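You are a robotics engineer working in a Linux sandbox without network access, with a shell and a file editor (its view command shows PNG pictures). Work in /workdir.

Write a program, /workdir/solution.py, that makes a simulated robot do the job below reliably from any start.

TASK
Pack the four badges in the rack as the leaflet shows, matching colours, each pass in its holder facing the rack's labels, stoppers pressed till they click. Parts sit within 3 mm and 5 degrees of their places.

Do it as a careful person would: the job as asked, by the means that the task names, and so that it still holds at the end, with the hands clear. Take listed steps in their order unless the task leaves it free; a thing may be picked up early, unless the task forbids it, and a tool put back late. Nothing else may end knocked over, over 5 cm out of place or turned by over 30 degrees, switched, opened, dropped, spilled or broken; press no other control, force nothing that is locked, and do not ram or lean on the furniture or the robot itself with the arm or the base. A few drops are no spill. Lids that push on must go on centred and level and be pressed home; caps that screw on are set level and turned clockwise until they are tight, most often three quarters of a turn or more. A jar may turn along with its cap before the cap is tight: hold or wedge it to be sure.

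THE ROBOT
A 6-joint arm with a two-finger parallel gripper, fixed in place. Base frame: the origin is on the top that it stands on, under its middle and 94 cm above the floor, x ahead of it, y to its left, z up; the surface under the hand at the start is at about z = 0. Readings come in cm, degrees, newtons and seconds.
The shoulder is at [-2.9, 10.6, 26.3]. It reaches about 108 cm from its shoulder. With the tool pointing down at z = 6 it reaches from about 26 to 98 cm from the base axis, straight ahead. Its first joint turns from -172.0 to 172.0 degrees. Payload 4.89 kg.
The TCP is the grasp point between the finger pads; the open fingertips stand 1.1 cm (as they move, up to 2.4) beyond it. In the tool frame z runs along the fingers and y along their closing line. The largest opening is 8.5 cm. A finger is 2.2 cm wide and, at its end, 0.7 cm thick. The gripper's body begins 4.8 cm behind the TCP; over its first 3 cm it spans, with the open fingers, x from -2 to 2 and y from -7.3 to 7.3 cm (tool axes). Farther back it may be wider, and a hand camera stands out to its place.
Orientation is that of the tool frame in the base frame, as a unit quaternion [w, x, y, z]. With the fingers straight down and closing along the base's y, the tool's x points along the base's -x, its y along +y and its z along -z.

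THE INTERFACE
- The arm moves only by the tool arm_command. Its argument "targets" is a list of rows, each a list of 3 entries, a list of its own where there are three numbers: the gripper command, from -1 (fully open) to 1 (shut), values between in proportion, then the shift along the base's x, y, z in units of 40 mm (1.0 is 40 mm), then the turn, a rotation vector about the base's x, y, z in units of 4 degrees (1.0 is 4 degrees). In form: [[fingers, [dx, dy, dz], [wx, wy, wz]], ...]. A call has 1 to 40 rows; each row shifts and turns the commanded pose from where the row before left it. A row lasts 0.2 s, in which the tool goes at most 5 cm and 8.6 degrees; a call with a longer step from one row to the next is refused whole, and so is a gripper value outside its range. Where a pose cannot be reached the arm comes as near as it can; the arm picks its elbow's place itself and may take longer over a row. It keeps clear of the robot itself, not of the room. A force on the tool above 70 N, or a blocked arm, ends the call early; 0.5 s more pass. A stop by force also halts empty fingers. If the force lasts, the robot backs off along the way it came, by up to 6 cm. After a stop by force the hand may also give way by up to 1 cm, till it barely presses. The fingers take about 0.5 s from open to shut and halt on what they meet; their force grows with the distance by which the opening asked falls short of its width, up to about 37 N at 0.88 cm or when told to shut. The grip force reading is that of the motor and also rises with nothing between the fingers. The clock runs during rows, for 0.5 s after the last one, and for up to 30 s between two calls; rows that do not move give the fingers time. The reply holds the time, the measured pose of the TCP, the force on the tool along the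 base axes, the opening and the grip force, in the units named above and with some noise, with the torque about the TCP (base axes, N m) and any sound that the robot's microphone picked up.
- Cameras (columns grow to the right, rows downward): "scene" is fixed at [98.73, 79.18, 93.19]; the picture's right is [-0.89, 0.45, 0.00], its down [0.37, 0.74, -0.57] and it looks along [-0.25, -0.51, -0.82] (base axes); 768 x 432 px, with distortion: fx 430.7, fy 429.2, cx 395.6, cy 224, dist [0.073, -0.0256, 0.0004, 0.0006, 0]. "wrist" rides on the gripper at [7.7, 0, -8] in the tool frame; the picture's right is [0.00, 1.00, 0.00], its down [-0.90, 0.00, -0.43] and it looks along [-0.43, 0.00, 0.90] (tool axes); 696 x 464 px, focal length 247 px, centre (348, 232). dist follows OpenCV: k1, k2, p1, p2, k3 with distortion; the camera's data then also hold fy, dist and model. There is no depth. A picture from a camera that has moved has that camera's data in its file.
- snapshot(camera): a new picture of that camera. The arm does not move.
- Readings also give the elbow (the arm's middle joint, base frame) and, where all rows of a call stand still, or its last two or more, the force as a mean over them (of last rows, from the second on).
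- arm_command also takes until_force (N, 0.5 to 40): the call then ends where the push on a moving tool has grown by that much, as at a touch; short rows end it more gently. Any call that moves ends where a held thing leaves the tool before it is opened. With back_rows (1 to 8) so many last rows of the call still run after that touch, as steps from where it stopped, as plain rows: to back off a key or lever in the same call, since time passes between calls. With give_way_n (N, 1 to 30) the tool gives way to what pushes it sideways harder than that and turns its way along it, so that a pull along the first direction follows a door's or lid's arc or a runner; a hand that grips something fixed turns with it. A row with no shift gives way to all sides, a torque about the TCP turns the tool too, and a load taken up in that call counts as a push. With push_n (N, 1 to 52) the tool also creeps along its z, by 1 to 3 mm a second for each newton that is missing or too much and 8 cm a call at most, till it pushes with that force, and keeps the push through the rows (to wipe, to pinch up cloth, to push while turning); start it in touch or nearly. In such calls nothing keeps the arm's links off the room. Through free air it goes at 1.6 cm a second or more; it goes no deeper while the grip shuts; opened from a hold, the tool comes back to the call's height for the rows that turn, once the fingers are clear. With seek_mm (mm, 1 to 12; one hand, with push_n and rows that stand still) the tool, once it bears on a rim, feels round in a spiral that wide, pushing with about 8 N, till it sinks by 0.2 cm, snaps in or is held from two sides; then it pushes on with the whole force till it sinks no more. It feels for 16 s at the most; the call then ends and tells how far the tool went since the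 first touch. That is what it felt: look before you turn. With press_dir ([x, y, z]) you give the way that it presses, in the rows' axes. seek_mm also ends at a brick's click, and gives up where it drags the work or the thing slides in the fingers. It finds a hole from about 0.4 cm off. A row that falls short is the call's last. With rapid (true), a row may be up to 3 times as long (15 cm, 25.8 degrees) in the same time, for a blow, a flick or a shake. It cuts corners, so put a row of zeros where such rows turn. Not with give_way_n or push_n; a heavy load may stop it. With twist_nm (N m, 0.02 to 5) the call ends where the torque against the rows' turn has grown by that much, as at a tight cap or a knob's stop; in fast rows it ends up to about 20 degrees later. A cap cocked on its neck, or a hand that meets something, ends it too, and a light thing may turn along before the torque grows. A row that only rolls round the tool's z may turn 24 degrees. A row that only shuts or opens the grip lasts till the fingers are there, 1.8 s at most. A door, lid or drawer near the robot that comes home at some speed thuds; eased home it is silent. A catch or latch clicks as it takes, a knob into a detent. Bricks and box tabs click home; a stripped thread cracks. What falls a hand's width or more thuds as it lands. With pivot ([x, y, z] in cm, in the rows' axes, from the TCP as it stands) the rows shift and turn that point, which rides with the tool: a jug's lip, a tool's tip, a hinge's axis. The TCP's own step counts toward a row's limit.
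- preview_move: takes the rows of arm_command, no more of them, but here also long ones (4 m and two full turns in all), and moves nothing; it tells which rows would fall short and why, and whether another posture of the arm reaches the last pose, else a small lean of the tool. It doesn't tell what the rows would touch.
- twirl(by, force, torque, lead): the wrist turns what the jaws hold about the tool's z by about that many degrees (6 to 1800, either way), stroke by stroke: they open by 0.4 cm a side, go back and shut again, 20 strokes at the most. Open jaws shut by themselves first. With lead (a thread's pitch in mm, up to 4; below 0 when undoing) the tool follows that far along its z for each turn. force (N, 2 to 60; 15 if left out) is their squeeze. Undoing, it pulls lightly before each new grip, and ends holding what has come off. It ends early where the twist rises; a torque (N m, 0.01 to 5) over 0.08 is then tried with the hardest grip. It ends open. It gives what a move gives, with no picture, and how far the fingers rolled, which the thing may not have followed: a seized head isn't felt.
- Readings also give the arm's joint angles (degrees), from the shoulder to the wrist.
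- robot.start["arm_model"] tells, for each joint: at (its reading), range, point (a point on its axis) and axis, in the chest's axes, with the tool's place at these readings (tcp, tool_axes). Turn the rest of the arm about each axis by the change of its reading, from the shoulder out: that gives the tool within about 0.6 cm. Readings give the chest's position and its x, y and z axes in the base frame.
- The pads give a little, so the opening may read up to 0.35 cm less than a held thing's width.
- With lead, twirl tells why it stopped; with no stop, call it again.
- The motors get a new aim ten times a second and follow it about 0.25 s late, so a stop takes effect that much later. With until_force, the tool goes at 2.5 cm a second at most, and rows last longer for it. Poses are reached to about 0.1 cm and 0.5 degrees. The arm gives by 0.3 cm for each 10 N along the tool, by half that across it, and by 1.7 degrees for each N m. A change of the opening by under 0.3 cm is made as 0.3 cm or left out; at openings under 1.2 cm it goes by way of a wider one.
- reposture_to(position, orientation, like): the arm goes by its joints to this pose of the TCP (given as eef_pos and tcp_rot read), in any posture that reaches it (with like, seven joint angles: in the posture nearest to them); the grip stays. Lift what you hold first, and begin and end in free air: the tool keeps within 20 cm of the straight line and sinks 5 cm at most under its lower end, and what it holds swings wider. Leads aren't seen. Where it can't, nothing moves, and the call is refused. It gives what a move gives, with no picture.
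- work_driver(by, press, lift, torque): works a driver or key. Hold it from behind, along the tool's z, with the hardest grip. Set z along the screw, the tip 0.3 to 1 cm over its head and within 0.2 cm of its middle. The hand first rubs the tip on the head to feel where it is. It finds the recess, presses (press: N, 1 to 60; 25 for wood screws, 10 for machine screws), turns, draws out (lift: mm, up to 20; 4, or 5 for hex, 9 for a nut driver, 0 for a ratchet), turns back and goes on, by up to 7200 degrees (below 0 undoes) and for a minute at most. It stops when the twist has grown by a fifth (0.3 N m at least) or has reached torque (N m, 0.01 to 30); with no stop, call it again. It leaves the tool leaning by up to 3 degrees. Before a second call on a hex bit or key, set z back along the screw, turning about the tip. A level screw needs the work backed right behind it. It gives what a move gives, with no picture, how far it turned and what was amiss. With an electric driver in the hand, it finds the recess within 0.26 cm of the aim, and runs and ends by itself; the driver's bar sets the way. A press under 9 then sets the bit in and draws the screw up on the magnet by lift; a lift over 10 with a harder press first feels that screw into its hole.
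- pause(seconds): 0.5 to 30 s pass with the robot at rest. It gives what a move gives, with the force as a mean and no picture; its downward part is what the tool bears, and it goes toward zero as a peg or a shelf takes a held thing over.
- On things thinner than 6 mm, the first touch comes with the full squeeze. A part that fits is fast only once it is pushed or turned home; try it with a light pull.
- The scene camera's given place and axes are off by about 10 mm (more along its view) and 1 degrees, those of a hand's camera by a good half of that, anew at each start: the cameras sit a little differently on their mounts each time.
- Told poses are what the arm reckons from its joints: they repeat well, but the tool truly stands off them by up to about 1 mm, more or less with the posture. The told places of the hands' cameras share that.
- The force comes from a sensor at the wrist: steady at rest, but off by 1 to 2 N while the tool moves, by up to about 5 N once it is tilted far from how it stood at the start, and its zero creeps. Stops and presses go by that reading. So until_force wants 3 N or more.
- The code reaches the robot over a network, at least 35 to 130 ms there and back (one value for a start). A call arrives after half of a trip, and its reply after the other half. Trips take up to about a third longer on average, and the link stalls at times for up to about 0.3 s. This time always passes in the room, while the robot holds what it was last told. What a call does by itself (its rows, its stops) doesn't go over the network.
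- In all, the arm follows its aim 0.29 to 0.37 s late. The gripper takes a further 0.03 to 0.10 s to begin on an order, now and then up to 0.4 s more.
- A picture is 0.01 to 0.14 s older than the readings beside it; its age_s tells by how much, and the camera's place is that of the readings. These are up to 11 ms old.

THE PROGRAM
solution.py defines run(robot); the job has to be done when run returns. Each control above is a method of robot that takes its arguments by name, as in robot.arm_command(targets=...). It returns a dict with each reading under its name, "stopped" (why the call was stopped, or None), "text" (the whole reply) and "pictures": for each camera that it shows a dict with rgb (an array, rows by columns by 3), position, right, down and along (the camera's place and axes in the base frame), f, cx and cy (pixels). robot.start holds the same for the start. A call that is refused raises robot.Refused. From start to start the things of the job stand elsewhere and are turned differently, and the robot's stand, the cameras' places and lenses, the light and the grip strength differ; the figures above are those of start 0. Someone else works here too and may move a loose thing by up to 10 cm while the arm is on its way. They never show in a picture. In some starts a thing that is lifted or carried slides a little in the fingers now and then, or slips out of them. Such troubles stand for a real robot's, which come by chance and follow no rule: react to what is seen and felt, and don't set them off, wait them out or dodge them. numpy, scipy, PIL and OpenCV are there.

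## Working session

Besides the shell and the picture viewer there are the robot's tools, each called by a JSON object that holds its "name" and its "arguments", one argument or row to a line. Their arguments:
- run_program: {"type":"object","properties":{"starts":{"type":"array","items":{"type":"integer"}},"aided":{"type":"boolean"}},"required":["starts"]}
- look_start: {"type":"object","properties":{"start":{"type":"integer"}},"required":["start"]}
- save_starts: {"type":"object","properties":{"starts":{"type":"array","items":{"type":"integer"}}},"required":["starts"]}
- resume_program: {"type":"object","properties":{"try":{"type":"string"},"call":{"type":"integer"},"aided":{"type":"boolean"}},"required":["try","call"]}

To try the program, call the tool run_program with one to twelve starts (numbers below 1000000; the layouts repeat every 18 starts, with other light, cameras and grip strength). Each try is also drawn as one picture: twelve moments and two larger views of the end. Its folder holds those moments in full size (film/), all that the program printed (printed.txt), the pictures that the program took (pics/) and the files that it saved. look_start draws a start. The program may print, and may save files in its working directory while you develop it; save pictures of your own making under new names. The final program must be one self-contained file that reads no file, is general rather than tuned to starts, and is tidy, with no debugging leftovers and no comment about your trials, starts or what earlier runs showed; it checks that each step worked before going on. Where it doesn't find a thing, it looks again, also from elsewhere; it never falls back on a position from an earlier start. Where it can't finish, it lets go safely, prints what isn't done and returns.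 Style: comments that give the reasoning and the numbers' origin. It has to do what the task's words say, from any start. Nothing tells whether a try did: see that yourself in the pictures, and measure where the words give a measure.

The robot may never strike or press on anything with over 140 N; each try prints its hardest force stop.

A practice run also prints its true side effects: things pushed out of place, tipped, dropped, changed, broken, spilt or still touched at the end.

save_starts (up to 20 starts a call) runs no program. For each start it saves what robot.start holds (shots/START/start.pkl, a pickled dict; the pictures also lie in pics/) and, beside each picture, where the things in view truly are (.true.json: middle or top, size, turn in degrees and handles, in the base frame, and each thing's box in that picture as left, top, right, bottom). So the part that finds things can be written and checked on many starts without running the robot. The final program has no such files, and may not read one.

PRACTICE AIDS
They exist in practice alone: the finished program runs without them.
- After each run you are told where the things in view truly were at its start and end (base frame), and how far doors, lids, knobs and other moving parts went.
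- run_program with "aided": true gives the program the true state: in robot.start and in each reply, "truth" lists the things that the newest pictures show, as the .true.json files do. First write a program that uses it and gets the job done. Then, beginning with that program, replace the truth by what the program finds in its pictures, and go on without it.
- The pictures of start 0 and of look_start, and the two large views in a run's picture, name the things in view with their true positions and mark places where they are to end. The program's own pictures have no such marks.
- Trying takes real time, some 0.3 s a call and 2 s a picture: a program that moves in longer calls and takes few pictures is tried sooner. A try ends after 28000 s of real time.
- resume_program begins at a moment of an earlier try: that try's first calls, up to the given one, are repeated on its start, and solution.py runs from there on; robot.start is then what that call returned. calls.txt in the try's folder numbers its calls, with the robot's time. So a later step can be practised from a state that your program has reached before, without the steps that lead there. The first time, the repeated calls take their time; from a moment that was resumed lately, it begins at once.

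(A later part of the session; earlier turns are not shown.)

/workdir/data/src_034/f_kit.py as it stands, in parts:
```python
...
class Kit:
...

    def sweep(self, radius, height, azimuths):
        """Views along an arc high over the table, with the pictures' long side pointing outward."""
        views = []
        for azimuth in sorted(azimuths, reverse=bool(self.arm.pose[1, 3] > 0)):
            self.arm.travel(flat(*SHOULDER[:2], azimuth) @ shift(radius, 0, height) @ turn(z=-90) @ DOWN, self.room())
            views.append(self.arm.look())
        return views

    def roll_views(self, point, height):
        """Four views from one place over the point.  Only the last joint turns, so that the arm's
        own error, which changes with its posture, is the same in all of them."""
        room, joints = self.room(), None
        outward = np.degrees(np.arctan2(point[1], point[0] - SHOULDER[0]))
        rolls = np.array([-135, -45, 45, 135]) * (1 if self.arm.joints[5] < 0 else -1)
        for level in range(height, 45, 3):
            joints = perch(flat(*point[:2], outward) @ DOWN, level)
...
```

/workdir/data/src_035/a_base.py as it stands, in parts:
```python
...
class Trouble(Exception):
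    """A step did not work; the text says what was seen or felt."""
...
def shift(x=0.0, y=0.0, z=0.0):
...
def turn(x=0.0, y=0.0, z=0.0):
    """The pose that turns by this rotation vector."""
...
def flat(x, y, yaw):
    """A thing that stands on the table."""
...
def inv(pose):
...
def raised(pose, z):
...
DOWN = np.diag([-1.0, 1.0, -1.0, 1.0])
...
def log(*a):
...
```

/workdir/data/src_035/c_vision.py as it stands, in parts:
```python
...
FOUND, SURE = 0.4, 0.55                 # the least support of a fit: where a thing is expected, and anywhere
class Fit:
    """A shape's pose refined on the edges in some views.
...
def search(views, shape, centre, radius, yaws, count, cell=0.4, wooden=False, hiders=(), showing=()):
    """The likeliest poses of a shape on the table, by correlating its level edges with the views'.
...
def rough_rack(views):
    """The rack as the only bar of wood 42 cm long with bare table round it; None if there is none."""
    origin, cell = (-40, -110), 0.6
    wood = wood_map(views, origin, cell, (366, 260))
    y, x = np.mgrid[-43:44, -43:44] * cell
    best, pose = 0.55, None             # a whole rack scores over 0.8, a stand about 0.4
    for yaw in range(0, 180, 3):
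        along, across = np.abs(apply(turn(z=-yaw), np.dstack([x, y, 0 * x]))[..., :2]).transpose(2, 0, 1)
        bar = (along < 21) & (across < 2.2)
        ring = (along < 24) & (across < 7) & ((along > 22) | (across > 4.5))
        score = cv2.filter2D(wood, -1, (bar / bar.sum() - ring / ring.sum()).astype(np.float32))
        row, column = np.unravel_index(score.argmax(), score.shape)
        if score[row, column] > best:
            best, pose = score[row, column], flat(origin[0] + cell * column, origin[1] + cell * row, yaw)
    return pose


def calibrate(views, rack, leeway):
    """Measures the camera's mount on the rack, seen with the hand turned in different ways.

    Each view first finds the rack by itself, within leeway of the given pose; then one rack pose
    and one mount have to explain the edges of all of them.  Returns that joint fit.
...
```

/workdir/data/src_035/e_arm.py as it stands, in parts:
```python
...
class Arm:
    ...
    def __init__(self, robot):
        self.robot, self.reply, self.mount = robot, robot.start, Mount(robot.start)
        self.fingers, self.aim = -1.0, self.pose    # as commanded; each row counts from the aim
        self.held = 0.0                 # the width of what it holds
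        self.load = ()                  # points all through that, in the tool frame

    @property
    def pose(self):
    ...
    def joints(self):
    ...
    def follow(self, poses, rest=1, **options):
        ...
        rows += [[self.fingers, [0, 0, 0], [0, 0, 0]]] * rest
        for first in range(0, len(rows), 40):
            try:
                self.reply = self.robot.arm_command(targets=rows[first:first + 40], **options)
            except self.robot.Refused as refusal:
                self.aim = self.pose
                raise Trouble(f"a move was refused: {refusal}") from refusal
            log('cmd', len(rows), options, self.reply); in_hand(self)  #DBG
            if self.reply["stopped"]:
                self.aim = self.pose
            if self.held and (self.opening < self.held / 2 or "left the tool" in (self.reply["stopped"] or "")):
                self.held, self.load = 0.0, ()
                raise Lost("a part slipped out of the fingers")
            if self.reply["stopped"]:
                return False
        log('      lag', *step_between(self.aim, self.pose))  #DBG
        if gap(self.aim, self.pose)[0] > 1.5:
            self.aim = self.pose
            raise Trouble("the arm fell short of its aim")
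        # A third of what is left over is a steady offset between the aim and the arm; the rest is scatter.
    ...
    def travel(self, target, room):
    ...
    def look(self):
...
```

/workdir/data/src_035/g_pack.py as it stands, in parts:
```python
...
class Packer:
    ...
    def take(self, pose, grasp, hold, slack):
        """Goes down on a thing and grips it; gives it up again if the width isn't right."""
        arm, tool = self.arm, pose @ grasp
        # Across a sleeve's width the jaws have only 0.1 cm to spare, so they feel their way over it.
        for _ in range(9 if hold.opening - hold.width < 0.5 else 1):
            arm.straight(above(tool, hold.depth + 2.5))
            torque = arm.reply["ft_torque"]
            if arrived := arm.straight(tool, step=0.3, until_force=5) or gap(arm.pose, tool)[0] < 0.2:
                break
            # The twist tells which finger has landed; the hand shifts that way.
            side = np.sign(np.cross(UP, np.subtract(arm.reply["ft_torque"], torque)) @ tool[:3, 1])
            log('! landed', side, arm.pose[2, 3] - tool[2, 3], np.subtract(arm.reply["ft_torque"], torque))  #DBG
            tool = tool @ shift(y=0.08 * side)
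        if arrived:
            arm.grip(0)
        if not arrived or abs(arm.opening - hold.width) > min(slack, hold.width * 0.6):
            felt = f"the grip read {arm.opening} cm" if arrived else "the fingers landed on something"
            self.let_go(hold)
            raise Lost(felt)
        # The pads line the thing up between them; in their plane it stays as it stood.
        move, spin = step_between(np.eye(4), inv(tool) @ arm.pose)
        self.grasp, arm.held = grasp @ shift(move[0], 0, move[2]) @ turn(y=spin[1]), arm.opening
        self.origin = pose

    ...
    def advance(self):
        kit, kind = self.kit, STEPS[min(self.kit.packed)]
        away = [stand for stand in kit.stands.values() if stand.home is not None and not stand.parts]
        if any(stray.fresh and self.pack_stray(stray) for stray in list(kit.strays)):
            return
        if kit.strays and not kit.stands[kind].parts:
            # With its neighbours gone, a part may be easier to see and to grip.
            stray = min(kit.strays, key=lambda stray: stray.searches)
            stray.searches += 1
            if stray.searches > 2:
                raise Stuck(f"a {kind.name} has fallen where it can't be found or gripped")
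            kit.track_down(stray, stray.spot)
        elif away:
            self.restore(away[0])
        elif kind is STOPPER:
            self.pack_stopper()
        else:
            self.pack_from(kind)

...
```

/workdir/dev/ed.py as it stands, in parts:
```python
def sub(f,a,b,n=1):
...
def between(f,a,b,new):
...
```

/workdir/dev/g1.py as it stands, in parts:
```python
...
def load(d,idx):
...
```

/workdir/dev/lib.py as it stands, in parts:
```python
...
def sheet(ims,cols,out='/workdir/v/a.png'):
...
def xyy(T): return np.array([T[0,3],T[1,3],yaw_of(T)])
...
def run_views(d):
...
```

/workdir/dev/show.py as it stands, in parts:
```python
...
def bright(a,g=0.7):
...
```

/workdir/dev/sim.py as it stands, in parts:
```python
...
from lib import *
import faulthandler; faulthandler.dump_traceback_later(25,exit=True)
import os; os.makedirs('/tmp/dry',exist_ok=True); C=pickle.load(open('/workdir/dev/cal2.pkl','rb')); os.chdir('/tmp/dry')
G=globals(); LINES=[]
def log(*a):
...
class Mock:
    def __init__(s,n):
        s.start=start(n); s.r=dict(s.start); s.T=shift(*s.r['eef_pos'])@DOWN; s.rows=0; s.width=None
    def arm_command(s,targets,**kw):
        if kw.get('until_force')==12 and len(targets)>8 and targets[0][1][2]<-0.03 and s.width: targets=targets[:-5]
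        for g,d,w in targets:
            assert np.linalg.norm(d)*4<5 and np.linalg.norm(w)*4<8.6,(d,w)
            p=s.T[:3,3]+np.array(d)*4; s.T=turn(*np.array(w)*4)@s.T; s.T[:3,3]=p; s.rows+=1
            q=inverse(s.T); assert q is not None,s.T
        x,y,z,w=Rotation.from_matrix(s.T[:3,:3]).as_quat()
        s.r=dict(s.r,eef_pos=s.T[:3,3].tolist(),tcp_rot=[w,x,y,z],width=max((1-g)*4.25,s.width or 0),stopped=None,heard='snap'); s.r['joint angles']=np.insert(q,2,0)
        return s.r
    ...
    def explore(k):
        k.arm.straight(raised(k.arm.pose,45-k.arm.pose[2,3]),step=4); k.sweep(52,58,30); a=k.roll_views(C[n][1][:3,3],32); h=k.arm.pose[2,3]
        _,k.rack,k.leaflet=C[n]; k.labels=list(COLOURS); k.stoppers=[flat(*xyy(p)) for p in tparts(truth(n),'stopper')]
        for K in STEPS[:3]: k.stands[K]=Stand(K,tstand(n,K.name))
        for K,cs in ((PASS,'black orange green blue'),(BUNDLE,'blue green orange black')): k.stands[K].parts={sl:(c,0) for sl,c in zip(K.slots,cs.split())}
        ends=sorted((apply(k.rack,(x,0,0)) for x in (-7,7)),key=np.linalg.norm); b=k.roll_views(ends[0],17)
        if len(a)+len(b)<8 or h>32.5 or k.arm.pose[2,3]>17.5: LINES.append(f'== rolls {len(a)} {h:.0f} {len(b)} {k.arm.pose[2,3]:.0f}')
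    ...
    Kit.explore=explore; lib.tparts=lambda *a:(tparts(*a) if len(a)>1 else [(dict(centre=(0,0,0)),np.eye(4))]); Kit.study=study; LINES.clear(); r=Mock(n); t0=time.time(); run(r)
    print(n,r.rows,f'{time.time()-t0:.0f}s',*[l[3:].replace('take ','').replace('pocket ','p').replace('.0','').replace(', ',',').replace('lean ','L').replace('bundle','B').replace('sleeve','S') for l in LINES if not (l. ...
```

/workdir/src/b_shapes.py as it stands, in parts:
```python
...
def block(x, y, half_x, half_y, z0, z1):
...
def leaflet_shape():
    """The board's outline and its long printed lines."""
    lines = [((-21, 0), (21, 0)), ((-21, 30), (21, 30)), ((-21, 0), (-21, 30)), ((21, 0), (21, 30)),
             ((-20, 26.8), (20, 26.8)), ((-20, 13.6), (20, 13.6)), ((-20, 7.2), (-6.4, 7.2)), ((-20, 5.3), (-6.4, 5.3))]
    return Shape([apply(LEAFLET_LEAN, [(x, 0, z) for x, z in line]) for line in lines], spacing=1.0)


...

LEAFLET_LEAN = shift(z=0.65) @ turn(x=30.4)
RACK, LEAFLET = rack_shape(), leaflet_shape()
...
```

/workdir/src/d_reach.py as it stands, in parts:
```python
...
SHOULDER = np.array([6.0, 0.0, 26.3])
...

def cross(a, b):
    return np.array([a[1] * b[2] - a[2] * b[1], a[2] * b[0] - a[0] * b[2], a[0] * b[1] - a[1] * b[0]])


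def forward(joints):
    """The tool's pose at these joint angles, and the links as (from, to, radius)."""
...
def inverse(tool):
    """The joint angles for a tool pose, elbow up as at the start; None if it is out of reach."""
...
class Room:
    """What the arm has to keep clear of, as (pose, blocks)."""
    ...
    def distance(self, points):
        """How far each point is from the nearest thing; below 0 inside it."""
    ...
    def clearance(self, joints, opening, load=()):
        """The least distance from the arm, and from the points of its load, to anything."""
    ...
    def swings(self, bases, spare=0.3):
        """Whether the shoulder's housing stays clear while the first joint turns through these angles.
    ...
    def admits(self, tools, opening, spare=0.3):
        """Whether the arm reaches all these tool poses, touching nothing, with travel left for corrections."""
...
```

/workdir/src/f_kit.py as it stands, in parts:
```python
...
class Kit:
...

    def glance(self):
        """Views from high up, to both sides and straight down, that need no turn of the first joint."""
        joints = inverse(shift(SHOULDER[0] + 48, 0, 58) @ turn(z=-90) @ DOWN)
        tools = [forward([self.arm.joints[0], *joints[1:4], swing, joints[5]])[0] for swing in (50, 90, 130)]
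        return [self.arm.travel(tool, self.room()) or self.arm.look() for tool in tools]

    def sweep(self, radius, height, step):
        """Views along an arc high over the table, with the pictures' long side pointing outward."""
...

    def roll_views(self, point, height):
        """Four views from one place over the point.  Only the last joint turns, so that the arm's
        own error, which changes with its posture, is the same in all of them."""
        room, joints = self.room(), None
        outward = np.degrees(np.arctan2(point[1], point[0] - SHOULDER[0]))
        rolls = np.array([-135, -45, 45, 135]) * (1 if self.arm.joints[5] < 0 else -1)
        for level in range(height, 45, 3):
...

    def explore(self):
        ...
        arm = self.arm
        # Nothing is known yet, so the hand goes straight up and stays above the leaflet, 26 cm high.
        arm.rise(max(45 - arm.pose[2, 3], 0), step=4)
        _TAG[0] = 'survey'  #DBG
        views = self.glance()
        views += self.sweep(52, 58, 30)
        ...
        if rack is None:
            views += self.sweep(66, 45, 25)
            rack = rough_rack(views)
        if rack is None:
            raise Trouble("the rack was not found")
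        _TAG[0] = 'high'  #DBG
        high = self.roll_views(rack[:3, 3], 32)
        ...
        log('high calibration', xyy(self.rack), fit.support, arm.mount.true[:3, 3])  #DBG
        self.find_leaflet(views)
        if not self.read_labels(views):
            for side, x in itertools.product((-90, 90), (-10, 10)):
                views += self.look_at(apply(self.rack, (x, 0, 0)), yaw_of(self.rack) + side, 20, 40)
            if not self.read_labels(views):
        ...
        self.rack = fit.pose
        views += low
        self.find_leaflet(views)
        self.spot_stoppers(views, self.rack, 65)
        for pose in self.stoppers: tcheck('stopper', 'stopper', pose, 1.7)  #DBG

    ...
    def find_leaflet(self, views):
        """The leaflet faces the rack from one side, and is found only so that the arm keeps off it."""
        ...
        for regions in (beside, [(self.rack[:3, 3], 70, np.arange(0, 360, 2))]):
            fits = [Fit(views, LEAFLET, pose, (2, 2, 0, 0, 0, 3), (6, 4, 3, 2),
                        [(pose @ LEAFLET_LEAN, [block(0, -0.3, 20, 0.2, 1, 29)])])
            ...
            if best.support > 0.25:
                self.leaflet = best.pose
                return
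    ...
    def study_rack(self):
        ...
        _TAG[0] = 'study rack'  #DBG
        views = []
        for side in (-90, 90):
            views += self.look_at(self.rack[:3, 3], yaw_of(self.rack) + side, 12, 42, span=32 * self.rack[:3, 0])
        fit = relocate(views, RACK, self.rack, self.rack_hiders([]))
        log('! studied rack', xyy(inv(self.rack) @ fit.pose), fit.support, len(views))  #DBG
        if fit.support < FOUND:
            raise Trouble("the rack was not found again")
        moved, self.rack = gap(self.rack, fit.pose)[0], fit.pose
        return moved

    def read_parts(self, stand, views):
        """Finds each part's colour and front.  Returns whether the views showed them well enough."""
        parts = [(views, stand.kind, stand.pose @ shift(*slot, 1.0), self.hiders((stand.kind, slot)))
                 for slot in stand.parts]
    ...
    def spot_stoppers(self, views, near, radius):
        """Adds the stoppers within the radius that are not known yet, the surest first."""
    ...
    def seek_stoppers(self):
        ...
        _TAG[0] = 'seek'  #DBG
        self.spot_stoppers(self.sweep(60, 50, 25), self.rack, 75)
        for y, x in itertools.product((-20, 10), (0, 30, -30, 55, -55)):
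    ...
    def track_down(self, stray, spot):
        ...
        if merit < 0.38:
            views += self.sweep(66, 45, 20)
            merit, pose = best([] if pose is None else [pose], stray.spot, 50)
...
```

```bash
cd /workdir/dev; python - <<'E'
from ed import *
between('f_kit.py','    def glance(self','    def roll_views','''    def sweep(self, radius, height, azimuths):
        """Views along an arc high over the table, with the pictures' long side pointing outward."""
        arm, room, views = self.arm, self.room(), []
        for azimuth in sorted(azimuths, reverse=bool(azimuth_of(arm.pose) > np.mean(azimuths))):
            tool = flat(*SHOULDER[:2], azimuth) @ shift(radius, 0, height) @ turn(z=-90) @ DOWN
            if room.admits([tool], 8.5, 2) and room.swings([arm.joints[0], inverse(tool)[0]], 1):
                arm.travel(tool, room)
                views.append(arm.look())
        return views

    def survey(self):
        """Views all over the table, from lower down than the first ones."""
        return self.sweep(64, 47, range(-80, 101, 20))     # farther round, the robot's mast is in the way

''')
between('f_kit.py',"        views = self.glance()","        _TAG[0] = 'high'",'''        views = []
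        # The shoulder could swing into the leaflet, too, so the arm goes no farther right than the rack.
        for azimuth in range(90, -91, -30):
            views += self.sweep(52, 58, [azimuth])
            score, rack = rough_rack(views)
            if score > 0.8 and azimuth < azimuth_of(rack) + 15:
                break
        if score < 0.55:
            views += self.survey()
            score, rack = rough_rack(views)
        if score < 0.55:
            raise Trouble("the rack was not found")
''')
sub('f_kit.py','''        self.find_leaflet(views)
        if not self.read_labels''','''        self.find_leaflet(views)
        _TAG[0] = 'survey'  #DBG
        views += self.sweep(52, 58, [azimuth - 30, azimuth - 60])
        if not self.read_labels''')
sub('f_kit.py','''                views += self.sweep(66, 45, 25)
                if not self.find_stand''','''                views += self.survey()
                if not self.find_stand''')
sub('f_kit.py','''        views += low
        self.find_leaflet(views)
''','''        views += low
        self.leaflet = fit_leaflet(views, self.leaflet).pose
''')
sub('f_kit.py','self.spot_stoppers(self.sweep(60, 50, 25), self.rack, 75)','self.spot_stoppers(self.survey(), self.rack, 75)')
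sub('f_kit.py','views += self.sweep(66, 45, 20)','views += self.survey()')
between('f_kit.py',"            fits = [Fit(views, LEAFLET","                self.leaflet = best.pose",'''            fits = [fit_leaflet(views, pose)
                    for region in regions for _, pose in search(views, LEAFLET, *region, 5, cell=0.5)]
            # Up to a fifth of the points lie on some edge by chance.
            best = max(fits, key=lambda fit: (fit.support - 0.2) * sum(len(match.points) for match in fit.matches))
            log('leaflet', xyy(best.pose), [round(float(f.support), 2) for f in fits])  #DBG
            if best.support > FOUND:
''')
sub('c_vision.py','''    """The rack as the only bar of wood 42 cm long with bare table round it; None if there is none."""''','''    """(score, pose) of the rack, as the only bar of wood 42 cm long with bare table round it.

    A whole rack scores over 0.9 from above and over 0.55 from afar; other wood, seen from afar, up to 0.75.
    """''')
sub('c_vision.py','''    best, pose = 0.55, None             # a whole rack scores over 0.8, a stand about 0.4
''','''    best, pose = 0.0, None
''')
sub('c_vision.py','''origin[1] + cell * row, yaw)
    return pose
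''','''origin[1] + cell * row, yaw)
    return best, pose


def fit_leaflet(views, pose):
    board = pose @ LEAFLET_LEAN, [block(0, -0.3, 20, 0.2, 1, 29)]   # from behind it hides its own lines
    return Fit(views, LEAFLET, pose, (2, 2, 0, 0, 0, 3), (6, 4, 3, 2), [board])
''')
sub('d_reach.py','''def cross(a, b):''','''def azimuth_of(pose):
    return np.degrees(np.arctan2(pose[1, 3], pose[0, 3] - SHOULDER[0]))


def cross(a, b):''')
sub('b_shapes.py','LEAFLET_LEAN = shift(z=0.65) @ turn(x=30.4)','LEAFLET_LEAN = shift(z=0.62) @ turn(x=30.35)')
sub('b_shapes.py','((-20, 7.2), (-6.4, 7.2))','((-20, 7.35), (-6.4, 7.35))')
sub('f_kit.py','stays above the leaflet, 26 cm high','stays above the leaflet, 27 cm high')
# blocked arm
sub('e_arm.py','''        self.load = ()                  # points all through that, in the tool frame
''','''        self.load = ()                  # points all through that, in the tool frame
        self.blocked = False            # whether one of its links has met something
''')
sub('e_arm.py','''            if self.reply["stopped"]:
                self.aim = self.pose
''','''            if self.reply["stopped"]:
                self.aim = self.pose
                self.blocked |= "blocked" in self.reply["stopped"]
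''')
sub('g_pack.py','''else "the fingers landed on something"''','''else arm.reply["stopped"]''')
sub('g_pack.py','''        if any(stray.fresh and self.pack_stray''','''        if self.arm.blocked:            # only the leaflet is tall enough for that: it may have been moved
            self.arm.blocked = False
            kit.find_leaflet(kit.survey())
        if any(stray.fresh and self.pack_stray''')
E
cd ..; python build.py dbg; cd dev; python - <<'E'
from lib import *
R=Room([])
for r,h,az in ((52,58,range(90,-121,-30)),(64,47,range(-80,101,20))):
    T=[flat(*SHOULDER[:2], a) @ shift(r, 0, h) @ turn(z=-90) @ DOWN for a in az]
    print([(bool(R.admits([t],8.5,2)), round(float(R.clearance(inverse(t),8.5)),1)) for t in T])
C=pickle.load(open('cal2.pkl','rb')); print({k:xyy(v[2]).round(1).tolist() for k,v in C.items()})
E
```

```text
[(True, 9.6), (True, 11.0), (True, 11.0), (True, 11.0), (True, 11.0), (True, 8.6), (False, 0.5), (False, -8.4)]
[(True, 5.3), (True, 10.3), (True, 11.1), (True, 11.0), (True, 11.0), (True, 11.0), (True, 11.0), (True, 11.0), (True, 11.0), (True, 6.5)]
{0: [45.6, 39.6, -82.6], 1: [53.7, 20.6, -91.3], 2: [51.2, 12.5, -46.0], 3: [43.5, -14.8, -87.8], 4: [47.8, -47.6, -1.3], 5: [69.0, 1.6, -135.4], 6: [42.3, 33.0, -89.3], 7: [53.9, 18.5, -44.1], 8: [50.6, 21.8, -91.0], 9: [54.2, -5.4, -141.6], 10: [46.0, 10.5, -91.5], 11: [51.6, -19.9, -137.2], 12: [5.5, 49.4, -87.7], 13: [52.8, 19.4, -91.4], 14: [46.3, 15.4, -35.6], 15: [42.2, 24.7, -83.8], 16: [50.8, 13.8, -94.8], 17: [54.3, 36.4, -87.0]}
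```

```bash
cd /workdir/dev; python - <<'E'
t=open('sim.py').read()
t=t.replace("k.sweep(52,58,30)","k.sweep(52,58,[a for a in range(90,-91,-30) if a+30>=azimuth_of(C[n][1])+15])")
t=t.replace("_,k.rack,k.leaflet=C[n];","_,k.rack,_=C[n]; k.leaflet=LF[n];")
t=t.replace("G=globals();","LF={int(d.split('start')[1])%18:p for d,p in pickle.load(open('/workdir/data/leaflets.pkl','rb')).items() if 'start47' not in d}\nG=globals();")
t=t.replace("assert q is not None,s.T\n","assert q is not None,s.T\n            a=np.radians(q[0]+90); s.h=min(s.h,s.B.distance((SHOULDER+15.8*np.array([np.cos(a),np.sin(a),0]))[None])[0]-6); s.l=min(s.l,min((s.B.distance(np.linspace(a,b,18))-r).min() for a,b,r in forward(q)[1]))\n")
t=t.replace("s.width=None\n","s.width=None; s.h=s.l=99; s.B=Room([(LF[n]@LEAFLET_LEAN,[block(0, -0.25, 21.8, 0.25, 0, 29.9)])]); s.B.turns,s.B.middles,s.B.halves=s.B.turns[-1:],s.B.middles[-1:],s.B.halves[-1:]\n")
t=t.replace("print(n,r.rows,","print(n,r.rows,f'h{r.h:.1f} l{r.l:.1f}',")
t=t.replace("dump_traceback_later(25","dump_traceback_later(500")
open('sim.py','w').write(t)
E
(python sim.py 0 1 2 3 4 5 6 7 8 > /tmp/s1.txt 2>&1 &  python sim.py 9 10 11 12 13 14 15 16 17 > /tmp/s2.txt 2>&1; wait); cat /tmp/s1.txt /tmp/s2.txt | grep -v "All four" | cut -c1-700
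```

```text
0|2591|h14.4 l8.3|5s|tudied rack [0,0,0] 1 2|B (-4.8,4.2) ('green',0) p3 L20|stopper [59,49,62] p3 L5
1|2732|h16.9 l1.6|8s|tudied rack [0,0,-0] 1 2|study B 1|B (4.8,-4.2) ('orange',0) p0 L10|B (-4.8,-4.2) ('blue',0) p2 L25|slide B [-1,-4,-60] (-4.8,-4.2) L15|B (-4.8,4.2) ('green',0) p3 L20|slide B [-3,3,60] (-4.8,-4.2) L15|stopper [77,17,65] p0 L10
2|2709|h4.3 l2.1|8s|study S 1|tudied rack [0,0,0] 1 2|S (5.3,-3.8) (None,0) p1 L15|slide S [-1,-2,45] (-5.3,-3.8) L0|S (5.3,3.8) (None,0) p3 L20|slide S [2,1,-45] (-5.3,-3.8) L0
Setback: a stopper lies out of reach
Setback: a stopper lies out of reach
Setback: a stopper lies out of reach
Setback: a stopper lies out of reach
Setback: a stopper lies out of reach
Setback: a stopper lies out of reach
Setback: a stopper lies out of reach
Stopped: too many tries at one part
Not done: badge 4 of 4 lacks its stopper
3|2532|h0.5 l1.2|9s|tudied rack [0,0,0] 1 2|etback a stopper lies out of reach|etback a stopper lies out of reach|etback a stopper lies out of reach|etback a stopper lies out of reach|etback a stopper lies out of reach|etback a stopper lies out of reach|etback a stopper lies out of reach|UBLE too many tries at one part
4|2641|h44.6 l11.9|5s|tudied rack [0,0,-0] 1 2|B (-4.8,4.2) ('green',0) p3 L10|B (-4.8,-4.2) ('blue',0) p2 L10
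5|2819|h18.6 l3.0|19s|rolls 4 35 4 17|tudied rack [0,0,0] 1 2|S (-5.3,3.8) (None,0) p2 L5|S (5.3,3.8) (None,0) p3 L25|study B 1|B (4.8,-4.2) ('orange',0) p0 L30|slide B [1,-2,-60] (4.8,-4.2) L15|B (4.8,4.2) ('black',0) p1 L10|B (-4.8,-4.2) ('blue',0) p2 L25|B (-4.8,4.2) ('green',0) p3 L30|slide B [-2,0,60] (4.8,-4.2) L10|pass (3.8,-3) ('green',0) p3 L30|pass (3.8,3) ('blue',0) p2 L10|stopper [60,-18,-97] p3 L30|stopper [45,-31,-121] p2 L10
6|2606|h7.0 l3.2|6s|tudied rack [0,0,-0] 1 2|B (4.8,4.2) ('black',0) p1 L5|B (-4.8,4.2) ('green',0) p3 L20
7|2830|h14.2 l0.3|8s|tudied rack [0,0,-0] 1 2|S (-5.3,3.8) (None,0) p2 L15|slide S [-1,-2,15] (-5.3,-3.8) L0|S (5.3,3.8) (None,0) p3 L20|slide S [1,2,-15] (-5.3,-3.8) L0|B (4.8,4.2) ('black',0) p1 L10|B (-4.8,4.2) ('green',0) p3 L25|fetch stopper [98,42,-130] to [77,26,-40] [3,-0,165] L25
8|2614|h15.1 l4.0|5s|tudied rack [0,0,0] 1 2|B (-4.8,4.2) ('green',0) p3 L10
9|2772|h3.5 l1.1|9s|tudied rack [0,0,0] 1 2|study B 1|B (4.8,-4.2) ('orange',0) p0 L35|slide B [-3,-12,-45] (4.8,-4.2) L20|B (-4.8,-4.2) ('blue',0) p2 L15|B (-4.8,4.2) ('green',0) p3 L20|slide B [-6,10,45] (4.8,-4.2) L20|pass (3.8,-3) ('green',0) p3 L5|stopper [76,2,29] p3 L5
10|2611|h3.9 l5.1|5s|tudied rack [0,0,0] 1 2|B (-4.8,-4.2) ('blue',0) p2 L10|B (-4.8,4.2) ('green',0) p3 L15
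11|2641|h15.4 l6.1|6s|tudied rack [0,0,-0] 1 2|B (-4.8,-4.2) ('blue',0) p2 L10|B (-4.8,4.2) ('green',0) p3 L15
12|2635|h7.9 l8.4|6s|tudied rack [0,0,0] 1 2|B (-4.8,4.2) ('green',0) p3 L20|stopper [22,12,-149] p0 L25
13|2690|h17.1 l2.1|9s|tudied rack [0,0,-0] 1 2|S (-5.3,3.8) (None,0) p3 L20|study B 1|B (4.8,-4.2) ('orange',0) p0 L10|B (4.8,4.2) ('black',0) p1 L25|B (-4.8,-4.2) ('blue',0) p2 L30|slide B [5,-4,-30] (4.8,-4.2) L0|B (-4.8,4.2) ('green',0) p3 L20|slide B [-6,1,30] (4.8,-4.2) L0|pass (3.8,-3) ('green',0) p3 L20|stopper [59,40,-176] p3 L20
Stopped: too many tries at one part
Not done: badge 4 of 4 lacks its stopper
14|3269|h4.5 l0.3|22s|tudied rack [0,0,0] 1 2|drag stopper [102,20,-11] L35|drag stopper [102,20,-11] L35|drag stopper [102,20,-11] L35|drag stopper [102,20,-11] L35|drag stopper [102,20,-11] L35|drag stopper [102,20,-11] L35|drag stopper [102,20,-11] L35|drag stopper [102,20,-11] L35|drag stopper [102,20,-11] L35|drag stopper [102,20,-11] L35|drag stopper [102,20,-11] L35|drag stopper [102,20,-11] L35|drag stopper [102,20,-11] L35|drag stopper [102,20,-11] L35|drag stopper [102,20,-11] L35|drag stopper [102,20,-11] L35|drag stopper [102,20,-11] L35|drag stopper [102,20,-11] L35|drag stopper [102,20,-11] L35|UBLE too many tries at one part
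15|2631|h3.2 l3.9|5s|tudied rack [0,0,-0] 1 2|B (-4.8,4.2) ('green',0) p3 L10
16|2680|h14.7 l5.8|6s|tudied rack [0,0,-0] 1 2|study B 1|B (-4.8,-4.2) ('blue',0) p2 L20|B (4.8,4.2) ('black',0) p1 L20|slide B [3,-3,-15] (4.8,-4.2) L0|B (-4.8,4.2) ('green',0) p3 L20|slide B [-3,2,15] (4.8,-4.2) L0
17|2764|h15.7 l2.4|7s|tudied rack [0,0,0] 1 2|study B 1|slide B [0,-2,-30] (4.8,-4.2) L0|B (4.8,4.2) ('black',0) p1 L5|B (-4.8,4.2) ('green',0) p3 L20|slide B [-1,1,30] (4.8,-4.2) L0
```

```bash
cd /workdir; for d in 028_start3 029_start3 030_start3 033_start39; do echo "# $d"; grep -n "== drag\|== fetch\|roomiest\|blocked\|TRUE to take sleeve stopper\|placed.*stopper" runs/$d/log.txt | cut -c1-170 | tail -14; done; grep -A22 -m1 "== drag" runs/030_start3/log.txt | grep -v lag | cut -c1-170;  grep -A22 -m1 "== drag" runs/029_start3/log.txt | grep -v lag | cut -c1-170
```

```text
# 028_start3
731:TRUE to take sleeve stopper off [-0.0, 0.07, 0.05] yaw -179.7 tilt 0 [0.0, 1.7]
758:look 72 placed stopper [74.98, -35.71, 19.22]
759:TRUE placed True sleeve stopper off [-0.02, -0.06, 0.05] yaw -179.8 tilt 0 [12.2, 13.9]
767:TRUE to take sleeve stopper off [-0.05, -0.02, 0.05] yaw 0.5 tilt 0 [0.0, 1.7]
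794:look 76 placed stopper [74.99, -25.29, 19.19]
795:TRUE placed True sleeve stopper off [-0.07, -0.08, 0.05] yaw 0.4 tilt 0 [12.2, 13.9]
803:TRUE to take sleeve stopper off [0.05, -0.03, 0.05] yaw 0.1 tilt 0 [0.0, 1.7]
830:look 80 placed stopper [75.11, -14.85, 19.21]
831:TRUE placed True sleeve stopper off [0.03, -0.04, 0.05] yaw 0.1 tilt 0 [12.2, 13.9]
832:== fetch stopper [83.37, -66.84, 0.99] to [63.02, -36.01, 90.99] [-4.84, 0.78, -30.0] lean 40.0 -0.72
839:TRUE to take sleeve stopper off [-0.01, -0.1, 0.05] yaw 0.5 tilt 0 [0.0, 1.7]
# 029_start3
49:  cmd 3  44.7 [77.78, -79.09, 22.45] F [0.7, 4.6, 3.0] [-0.11, 0.27, -0.34] w 8.51 0.1 stopped in row 2: the arm was blocked (upper arm on something outside); the comm
50:  cmd 9  46.6 [77.72, -78.98, 31.0] F [1.3, 4.5, 3.0] [-0.1, 0.33, -0.39] w 8.51 0.1 stopped in row 6: the arm was blocked (upper arm on something outside); the comman
# 030_start3
43:roomiest 0 0
44:roomiest 38 0.17
45:== drag stopper [82.81, -66.17, 1.6] 6 lean 40.0
52:TRUE to take sleeve stopper off [0.03, -0.15, 0.05] yaw 0.3 tilt 0 [0.0, 1.7]
64:roomiest 0 0
65:roomiest 48 0.38
66:== drag stopper [82.38, -65.82, 2.26] 6 lean 40.0
73:TRUE to take sleeve stopper off [0.11, -0.06, 0.05] yaw -0.3 tilt 0 [0.0, 1.7]
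85:roomiest 1 -0.14
86:== fetch stopper [82.04, -65.46, 3.47] to [63.02, -36.01, 93.47] [-3.34, 0.78, -30.0] lean 40.0
93:TRUE to take sleeve stopper off [-0.04, -0.04, 0.05] yaw -0.3 tilt 0 [0.0, 1.7]
123:TRUE to take sleeve stopper off [-0.0, -0.02, 0.05] yaw 0.2 tilt 0 [0.0, 1.7]
150:look 14 placed stopper [75.03, -4.47, 19.24]
151:TRUE placed True sleeve stopper off [-0.03, -0.05, 0.05] yaw 0.2 tilt 0 [12.2, 13.9]
# 033_start39
331:TRUE to take sleeve stopper off [-0.09, 0.19, 0.15] yaw 179.6 tilt 18 [-0.1, 2.1]
== drag stopper [83.37, -66.84, 0.99] 6 lean 40.0
  cmd 2  768.9 [75.08, -14.84, 19.15] F [0.2, -0.1, 0.1] [0.01, 0.02, 0.0] w 0.0 33.0  
  cmd 16  773.0 [78.52, -66.43, 6.96] F [0.3, 4.0, 2.0] [-0.31, 0.21, -0.31] w 0.0 33.1  
look 0 hover [78.54, -66.42, 6.99]
stopper check [-0.02, 0.2, -0.6] 0.9
TRUE to take sleeve stopper off [0.06, -0.16, 0.05] yaw 0.6 tilt 0 [0.0, 1.7]
  cmd 3  774.8 [78.56, -66.14, 4.97] F [0.8, 3.6, 1.9] [-0.25, 0.25, -0.27] w 0.0 33.2  
  cmd 17 {'until_force': 4} 778.9 [78.55, -66.11, 3.77] F [0.5, 3.8, 2.9] [-0.28, 0.22, -0.26] w 0.0 32.9 stopped in row 17: touch 
  cmd 21 {'until_force': 15} 783.9 [74.09, -62.11, 3.79] F [1.3, 4.0, 1.2] [-0.33, 0.25, -0.35] w 0.0 33.2  
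  cmd 4  785.5 [74.11, -62.13, 7.76] F [1.0, 4.0, 1.1] [-0.35, 0.23, -0.36] w 0.0 32.4  
  cmd 8  787.9 [73.71, -67.6, 23.94] F [0.5, 2.1, 0.5] [-0.25, 0.1, -0.08] w 0.0 33.0  
look 1 hover [73.74, -67.63, 23.98]
  stopper? [83.07, -66.38, 1.17] 0.94 1.0 [-0.02, 0.05, 0.21]
roomiest 0 0
roomiest 32 0.06
== drag stopper [83.07, -66.38, 1.17] 6 lean 40.0
  cmd 2  790.1 [73.72, -67.6, 23.94] F [0.6, 1.7, 0.5] [-0.2, 0.12, -0.08] w 0.0 33.3  
```

```bash
cd /workdir; sed -n 36,60p runs/029_start3/log.txt | cut -c1-200; cd dev; cat > t1.py <<'E'
from g1 import *
LF=pickle.load(open('/workdir/data/leaflets.pkl','rb')); L=LF['033_start39']
B=Room([(L@LEAFLET_LEAN,[block(0, -0.25, 21.8, 0.25, 0, 29.9)])]); B.turns,B.middles,B.halves=B.turns[-1:],B.middles[-1:],B.halves[-1:]
def cl(T):
    q=inverse(T); return None if q is None else np.array([(B.distance(np.linspace(a,b,80))-r).min() for a,b,r in forward(q)[1][:3]]).round(2)
for d in ('029_start3','030_start3'):
    V=run_views(d)
    for i,v in enumerate(V[:12]):
        f=fit_leaflet([v],L)
        print(d,i,v.tag,v.tool[:3,3].round(1),cl(v.tool),cl(raised(v.tool,-3.2)) if v.tag=='hover' and v.tool[2,3]<10 else '', 'leaflet',xyy(inv(L)@f.pose).round(1),round(f.support,2),sum(len(m.points) for m in f.matches))
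ims=[]
f=sorted(glob.glob('/workdir/runs/030_start3/film/*.png')); print([x.split('/')[-1] for x in f])
sheet([cv2.resize(bright(cv2.imread(x)),None,fx=0.65,fy=0.65) for x in f],4)
E
python t1.py
```

```text
      lag [0.05, 0.02, 0.2] [-0.06, 0.02, -0.08]
  cmd 3  36.8 [77.65, -78.89, 25.48] F [0.3, 5.0, 3.3] [-0.12, 0.24, -0.3] w 8.51 0.0  
      lag [0.06, 0.0, 0.3] [-0.09, -0.02, -0.13]
  cmd 3  38.1 [77.64, -78.89, 24.83] F [0.4, 4.1, 3.6] [0.0, 0.28, -0.26] w 8.51 0.0  
      lag [0.02, 0.04, 0.35] [-0.09, -0.02, -0.13]
  cmd 3  39.6 [77.68, -78.97, 24.04] F [0.3, 4.3, 3.0] [-0.1, 0.24, -0.27] w 8.51 0.1  
      lag [0.03, 0.0, 0.27] [-0.09, -0.02, -0.13]
  cmd 3  41.0 [77.74, -79.01, 23.43] F [0.8, 4.3, 3.4] [-0.05, 0.29, -0.29] w 8.51 0.0  
      lag [0.06, 0.0, 0.36] [-0.13, -0.11, -0.1]
  cmd 3  42.4 [77.72, -79.01, 22.83] F [0.8, 4.4, 3.4] [-0.06, 0.3, -0.32] w 8.51 0.1  
      lag [0.02, 0.03, 0.47] [-0.13, -0.11, -0.1]
  cmd 3  43.8 [77.73, -79.01, 22.14] F [0.5, 4.7, 3.4] [-0.1, 0.27, -0.3] w 8.51 0.1  
      lag [0.02, 0.05, 0.48] [-0.13, -0.11, -0.1]
  cmd 3  44.7 [77.78, -79.09, 22.45] F [0.7, 4.6, 3.0] [-0.11, 0.27, -0.34] w 8.51 0.1 stopped in row 2: the arm was blocked (upper arm on something outside); the commanded pose is now the measured on
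  cmd 9  46.6 [77.72, -78.98, 31.0] F [1.3, 4.5, 3.0] [-0.1, 0.33, -0.39] w 8.51 0.1 stopped in row 6: the arm was blocked (upper arm on something outside); the commanded pose is now the measured one Traceback (most recent call last):
  File "/workdir/dev/t1.py", line 7, in <module>
    V=run_views(d)
  File "/workdir/dev/lib.py", line 53, in run_views
    m.true=V[-1].saved; m.margin=5; return V
           ~^^^^
IndexError: list index out of range
```

View /workdir/v/a.png

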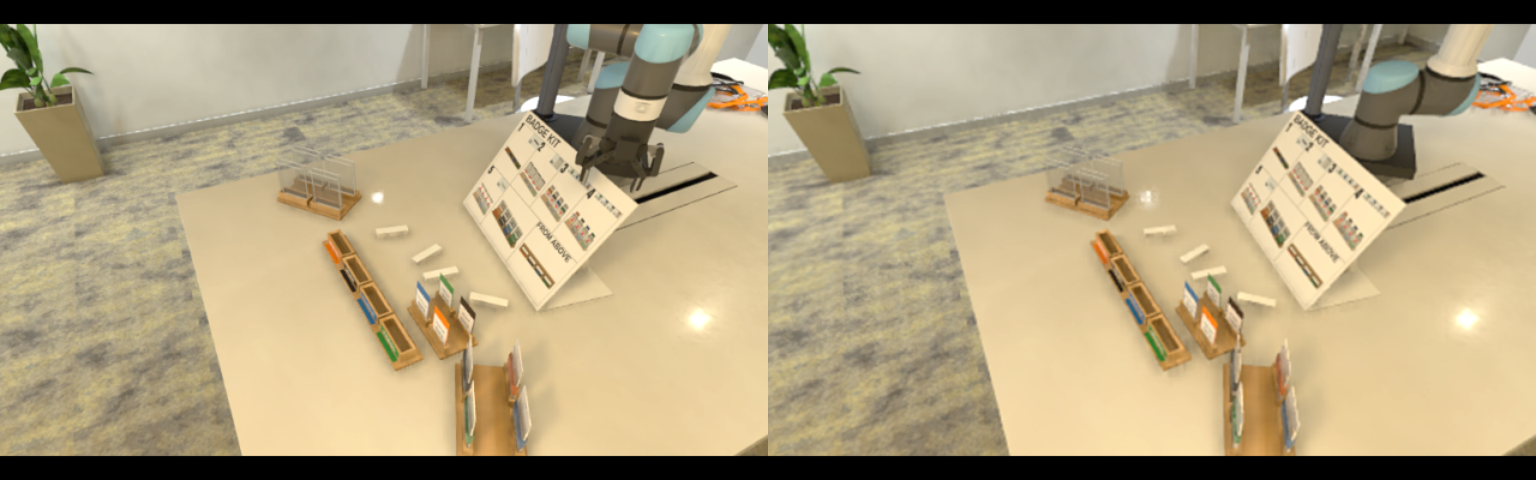

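```bash
cd /workdir; tail -22 runs/029_start3/solution.py; head -36 runs/029_start3/log.txt | cut -c1-130; cat runs/029_start3/printed.txt; cd dev; sed -i "s/for d in ('029_start3','030_start3')/for d in ('030_start3',)/" t1.py; python t1.py
```

```text
def run(robot):
    packer = Packer(robot)
    _P[0] = packer  #DBG
    try:
        packer.run()
    except Trouble as trouble:
        log('TROUBLE', trouble)  #DBG
        _TAG[0] = 'trouble'; packer.arm.look(); log('! truth', [(t['name'][:12], t['centre'], t['tilt']) for t in _TRUTH[0] or [] if t['tilt'] > 4])  #DBG
        print("Not done:", trouble)
    log('cpu', time.process_time())  #DBG
def run(robot):
    arm=Arm(robot); kit=Kit(arm); kit.leaflet=flat(43.25,-14.88,-88.28); room=kit.room()
    arm.rise(25,step=4)
    q=np.array([-55.,45,15,110,90,0]); arm.travel(forward(q)[0],room)
    for s in np.arange(60,88,0.5):
        q[1]=s; q[3]=s+15+50; c=room.clearance(q,8.5)
        if c>0.7: continue
        ok=arm.straight(forward(q)[0],1.0,rest=2)
        print(s,round(c,2),arm.joints[:3],step_between(arm.aim,arm.pose)[0].round(2),arm.reply['wrist_force'],arm.reply['stopped'],arm.reply.get('heard'))
        if not ok or c<-3.2: break
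    arm.rise(15)
  cmd 8  2.4 [54.45, -32.63, 57.93] F [0.3, 0.1, 0.2] [0.0, 0.02, -0.02] w 8.51 0.1  
      lag [-0.01, 0.02, -0.01] [0.0, 0.0, 0.0]
  cmd 13  5.8 [67.96, -65.17, 68.07] F [0.4, 4.9, 2.7] [-0.2, 0.25, -0.31] w 8.51 0.1  
      lag [-0.04, 0.02, 0.01] [-0.02, 0.12, -0.1]
  cmd 38  14.2 [76.67, -77.44, 36.34] F [0.7, 5.0, 3.2] [-0.13, 0.29, -0.33] w 8.51 0.0  
      lag [0.07, 0.03, -0.01] [-0.02, 0.12, -0.1]
  cmd 3  15.6 [76.71, -77.53, 35.65] F [0.4, 4.7, 2.6] [-0.15, 0.23, -0.29] w 8.51 0.0  
      lag [0.02, 0.06, -0.01] [-0.02, 0.12, -0.1]
  cmd 3  17.0 [76.79, -77.72, 34.98] F [0.3, 4.2, 3.5] [-0.04, 0.27, -0.25] w 8.51 0.1  
      lag [0.02, -0.01, 0.01] [-0.02, 0.12, -0.1]
  cmd 3  18.5 [76.9, -77.84, 34.29] F [0.1, 4.7, 3.3] [-0.11, 0.25, -0.28] w 8.51 0.0  
      lag [0.05, -0.01, 0.01] [-0.02, 0.12, -0.1]
  cmd 3  19.9 [76.96, -77.92, 33.6] F [0.7, 4.0, 3.2] [-0.06, 0.3, -0.27] w 8.51 0.0  
      lag [0.03, 0.02, 0.02] [-0.02, 0.12, -0.1]
  cmd 3  21.3 [76.96, -78.07, 32.88] F [0.4, 4.7, 3.7] [-0.07, 0.3, -0.28] w 8.51 0.0  
      lag [-0.04, -0.02, -0.01] [-0.02, 0.12, -0.1]
  cmd 3  22.8 [77.04, -78.15, 32.18] F [0.6, 4.8, 3.2] [-0.11, 0.28, -0.3] w 8.51 0.0  
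      lag [-0.03, 0.0, -0.01] [-0.02, 0.12, -0.1]
  cmd 3  24.2 [77.15, -78.26, 31.51] F [0.6, 4.2, 3.2] [-0.08, 0.28, -0.26] w 8.51 0.1  
      lag [0.01, -0.01, 0.01] [-0.02, 0.12, -0.1]
  cmd 3  25.6 [77.21, -78.35, 30.79] F [0.8, 3.7, 2.8] [-0.06, 0.26, -0.26] w 8.51 0.0  
      lag [-0.0, -0.01, -0.01] [-0.02, 0.12, -0.1]
  cmd 3  26.9 [77.29, -78.43, 30.13] F [0.8, 4.3, 2.8] [-0.11, 0.28, -0.3] w 8.51 0.1  
      lag [0.02, -0.01, 0.03] [-0.02, 0.12, -0.1]
  cmd 3  28.4 [77.35, -78.52, 29.37] F [0.3, 4.4, 3.2] [-0.09, 0.25, -0.26] w 8.51 0.0  
      lag [0.03, -0.02, -0.03] [-0.02, 0.12, -0.1]
  cmd 3  29.8 [77.39, -78.6, 28.74] F [0.8, 4.5, 2.9] [-0.13, 0.24, -0.3] w 8.51 0.0  
      lag [0.01, -0.02, 0.04] [-0.02, 0.12, -0.1]
  cmd 3  31.1 [77.5, -78.65, 28.1] F [0.7, 5.1, 3.3] [-0.14, 0.28, -0.33] w 8.51 0.1  
      lag [0.07, 0.0, 0.1] [-0.02, 0.12, -0.1]
  cmd 3  32.5 [77.53, -78.75, 27.48] F [0.4, 3.9, 3.6] [0.01, 0.29, -0.25] w 8.51 0.1  
      lag [0.06, -0.03, 0.18] [-0.09, -0.02, -0.13]
  cmd 3  34.0 [77.53, -78.73, 26.73] F [0.2, 4.4, 3.6] [-0.05, 0.27, -0.26] w 8.51 0.1  
      lag [0.02, 0.05, 0.14] [-0.06, 0.02, -0.08]
  cmd 3  35.4 [77.6, -78.81, 26.09] F [0.3, 4.3, 3.7] [-0.03, 0.28, -0.26] w 8.51 0.0  
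      lag [0.05, 0.02, 0.2] [-0.06, 0.02, -0.08]
70.0 0.69 [-54.9  70.1  14.8] [ 0.07  0.03 -0.01] [0.7, 5.0, 3.2] None None
70.5 0.59 [-54.9  70.4  15.2] [ 0.02  0.06 -0.01] [0.4, 4.7, 2.6] None None
71.0 0.49 [-55.   71.2  14.7] [ 0.02 -0.01  0.01] [0.3, 4.2, 3.5] None None
71.5 0.4 [-55.   71.8  14.4] [ 0.05 -0.01  0.01] [0.1, 4.7, 3.3] None None
72.0 0.3 [-54.9  72.1  14.8] [0.03 0.02 0.02] [0.7, 4.0, 3.2] None None
72.5 0.19 [-55.   72.5  15.1] [-0.04 -0.02 -0.01] [0.4, 4.7, 3.7] None None
73.0 0.07 [-55.   72.9  15.1] [-0.03  0.   -0.01] [0.6, 4.8, 3.2] None None
73.5 -0.04 [-55.   73.7  14.6] [ 0.01 -0.01  0.01] [0.6, 4.2, 3.2] None None
74.0 -0.15 [-55.   74.1  14.8] [-0.   -0.01 -0.01] [0.8, 3.7, 2.8] None None
74.5 -0.26 [-55.   74.7  14.6] [ 0.02 -0.01  0.03] [0.8, 4.3, 2.8] None None
75.0 -0.38 [-55.   75.2  14.7] [ 0.03 -0.02 -0.03] [0.3, 4.4, 3.2] None None
75.5 -0.49 [-55.   75.6  14.7] [ 0.01 -0.02  0.04] [0.8, 4.5, 2.9] None None
76.0 -0.6 [-55.   76.2  14.6] [0.07 0.   0.1 ] [0.7, 5.1, 3.3] None None
76.5 -0.71 [-55.   76.7  14.4] [ 0.06 -0.03  0.18] [0.4, 3.9, 3.6] None None
77.0 -0.84 [-55.   76.9  15.1] [0.02 0.05 0.14] [0.2, 4.4, 3.6] None None
77.5 -0.98 [-54.9  77.5  14.7] [0.05 0.02 0.2 ] [0.3, 4.3, 3.7] None None
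78.0 -1.12 [-54.9  78.1  14.4] [0.06 0.   0.3 ] [0.3, 5.0, 3.3] None None
78.5 -1.26 [-55.   78.3  15. ] [0.02 0.04 0.35] [0.4, 4.1, 3.6] None None
79.0 -1.4 [-55.   78.9  14.9] [0.03 0.   0.27] [0.3, 4.3, 3.0] None None
79.5 -1.54 [-54.9  79.5  14.7] [0.06 0.   0.36] [0.8, 4.3, 3.4] None None
80.0 -1.68 [-54.9  79.8  15. ] [0.02 0.03 0.47] [0.8, 4.4, 3.4] None None
80.5 -1.82 [-55.   80.1  15.2] [0.02 0.05 0.48] [0.5, 4.7, 3.4] None None
81.0 -1.96 [-54.9  80.3  14.6] [0. 0. 0.] [0.7, 4.6, 3.0] stopped in row 2: the arm was blocked (upper arm on something outside); the commanded pose is now the measured one None
030_start3 0 hover [ 78.5 -66.4   7. ] [0.11 7.41 6.05] [-0.64  5.37  4.39] leaflet [0. 0. 0.] 0.0 0
030_start3 1 hover [ 73.7 -67.6  24. ] [ 1.84 13.45 15.13]  leaflet [0. 0. 0.] 0.0 0
030_start3 2 hover [ 78.3 -65.9   7.1] [0.3  8.   6.34] [-0.42  5.97  4.71] leaflet [0. 0. 0.] 0.0 0
030_start3 3 hover [ 73.3 -67.2  24. ] [ 2.09 14.56 16.  ]  leaflet [0. 0. 0.] 0.0 0
030_start3 4 hover [ 78.1 -65.7   7.1] [0.4  8.31 6.46] [-0.3   6.28  4.83] leaflet [0. 0. 0.] 0.0 0
030_start3 5 hover [ 73.2 -67.1  24. ] [ 2.13 14.75 16.15]  leaflet [0. 0. 0.] 0.0 0
030_start3 6 hover [ 77.7 -65.4   7. ] [0.55 8.74 6.53] [-0.14  6.7   4.91] leaflet [0. 0. 0.] 0.0 0
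030_start3 7 hover [ 72.6 -66.8  24.1] [ 2.33 15.7  16.79]  leaflet [0. 0. 0.] 0.0 0
030_start3 8 hover [ 78.6 -64.9   7.3] [0.46 8.43 6.56] [-0.22  6.41  4.91] leaflet [0. 0. 0.] 0.0 0
030_start3 9 gripped stopper [ 78.6 -65.    3.4] [-0.4   5.86  4.48]  leaflet [0. 0. 0.] 0.0 0
030_start3 10 gripped stopper [ 55.  -40.3  24.9] [ 5.16 33.26 20.74]  leaflet [ 0.1  0.3 -1.3] 1.0 57
030_start3 11 hover [ 64.3 -35.5   7.1] [ 4.99 25.83 13.74] [ 4.65 24.3  12.33] leaflet [-0.   0.3 -1.2] 1.0 17
['00_0s.png', '01_25s.png', '02_85s.png', '03_116s.png', '04_167s.png', '05_212s.png', '06_300s.png', '07_374s.png', '08_518s.png', '09_644s.png', '10_846s.png', '11_911s.png']
```

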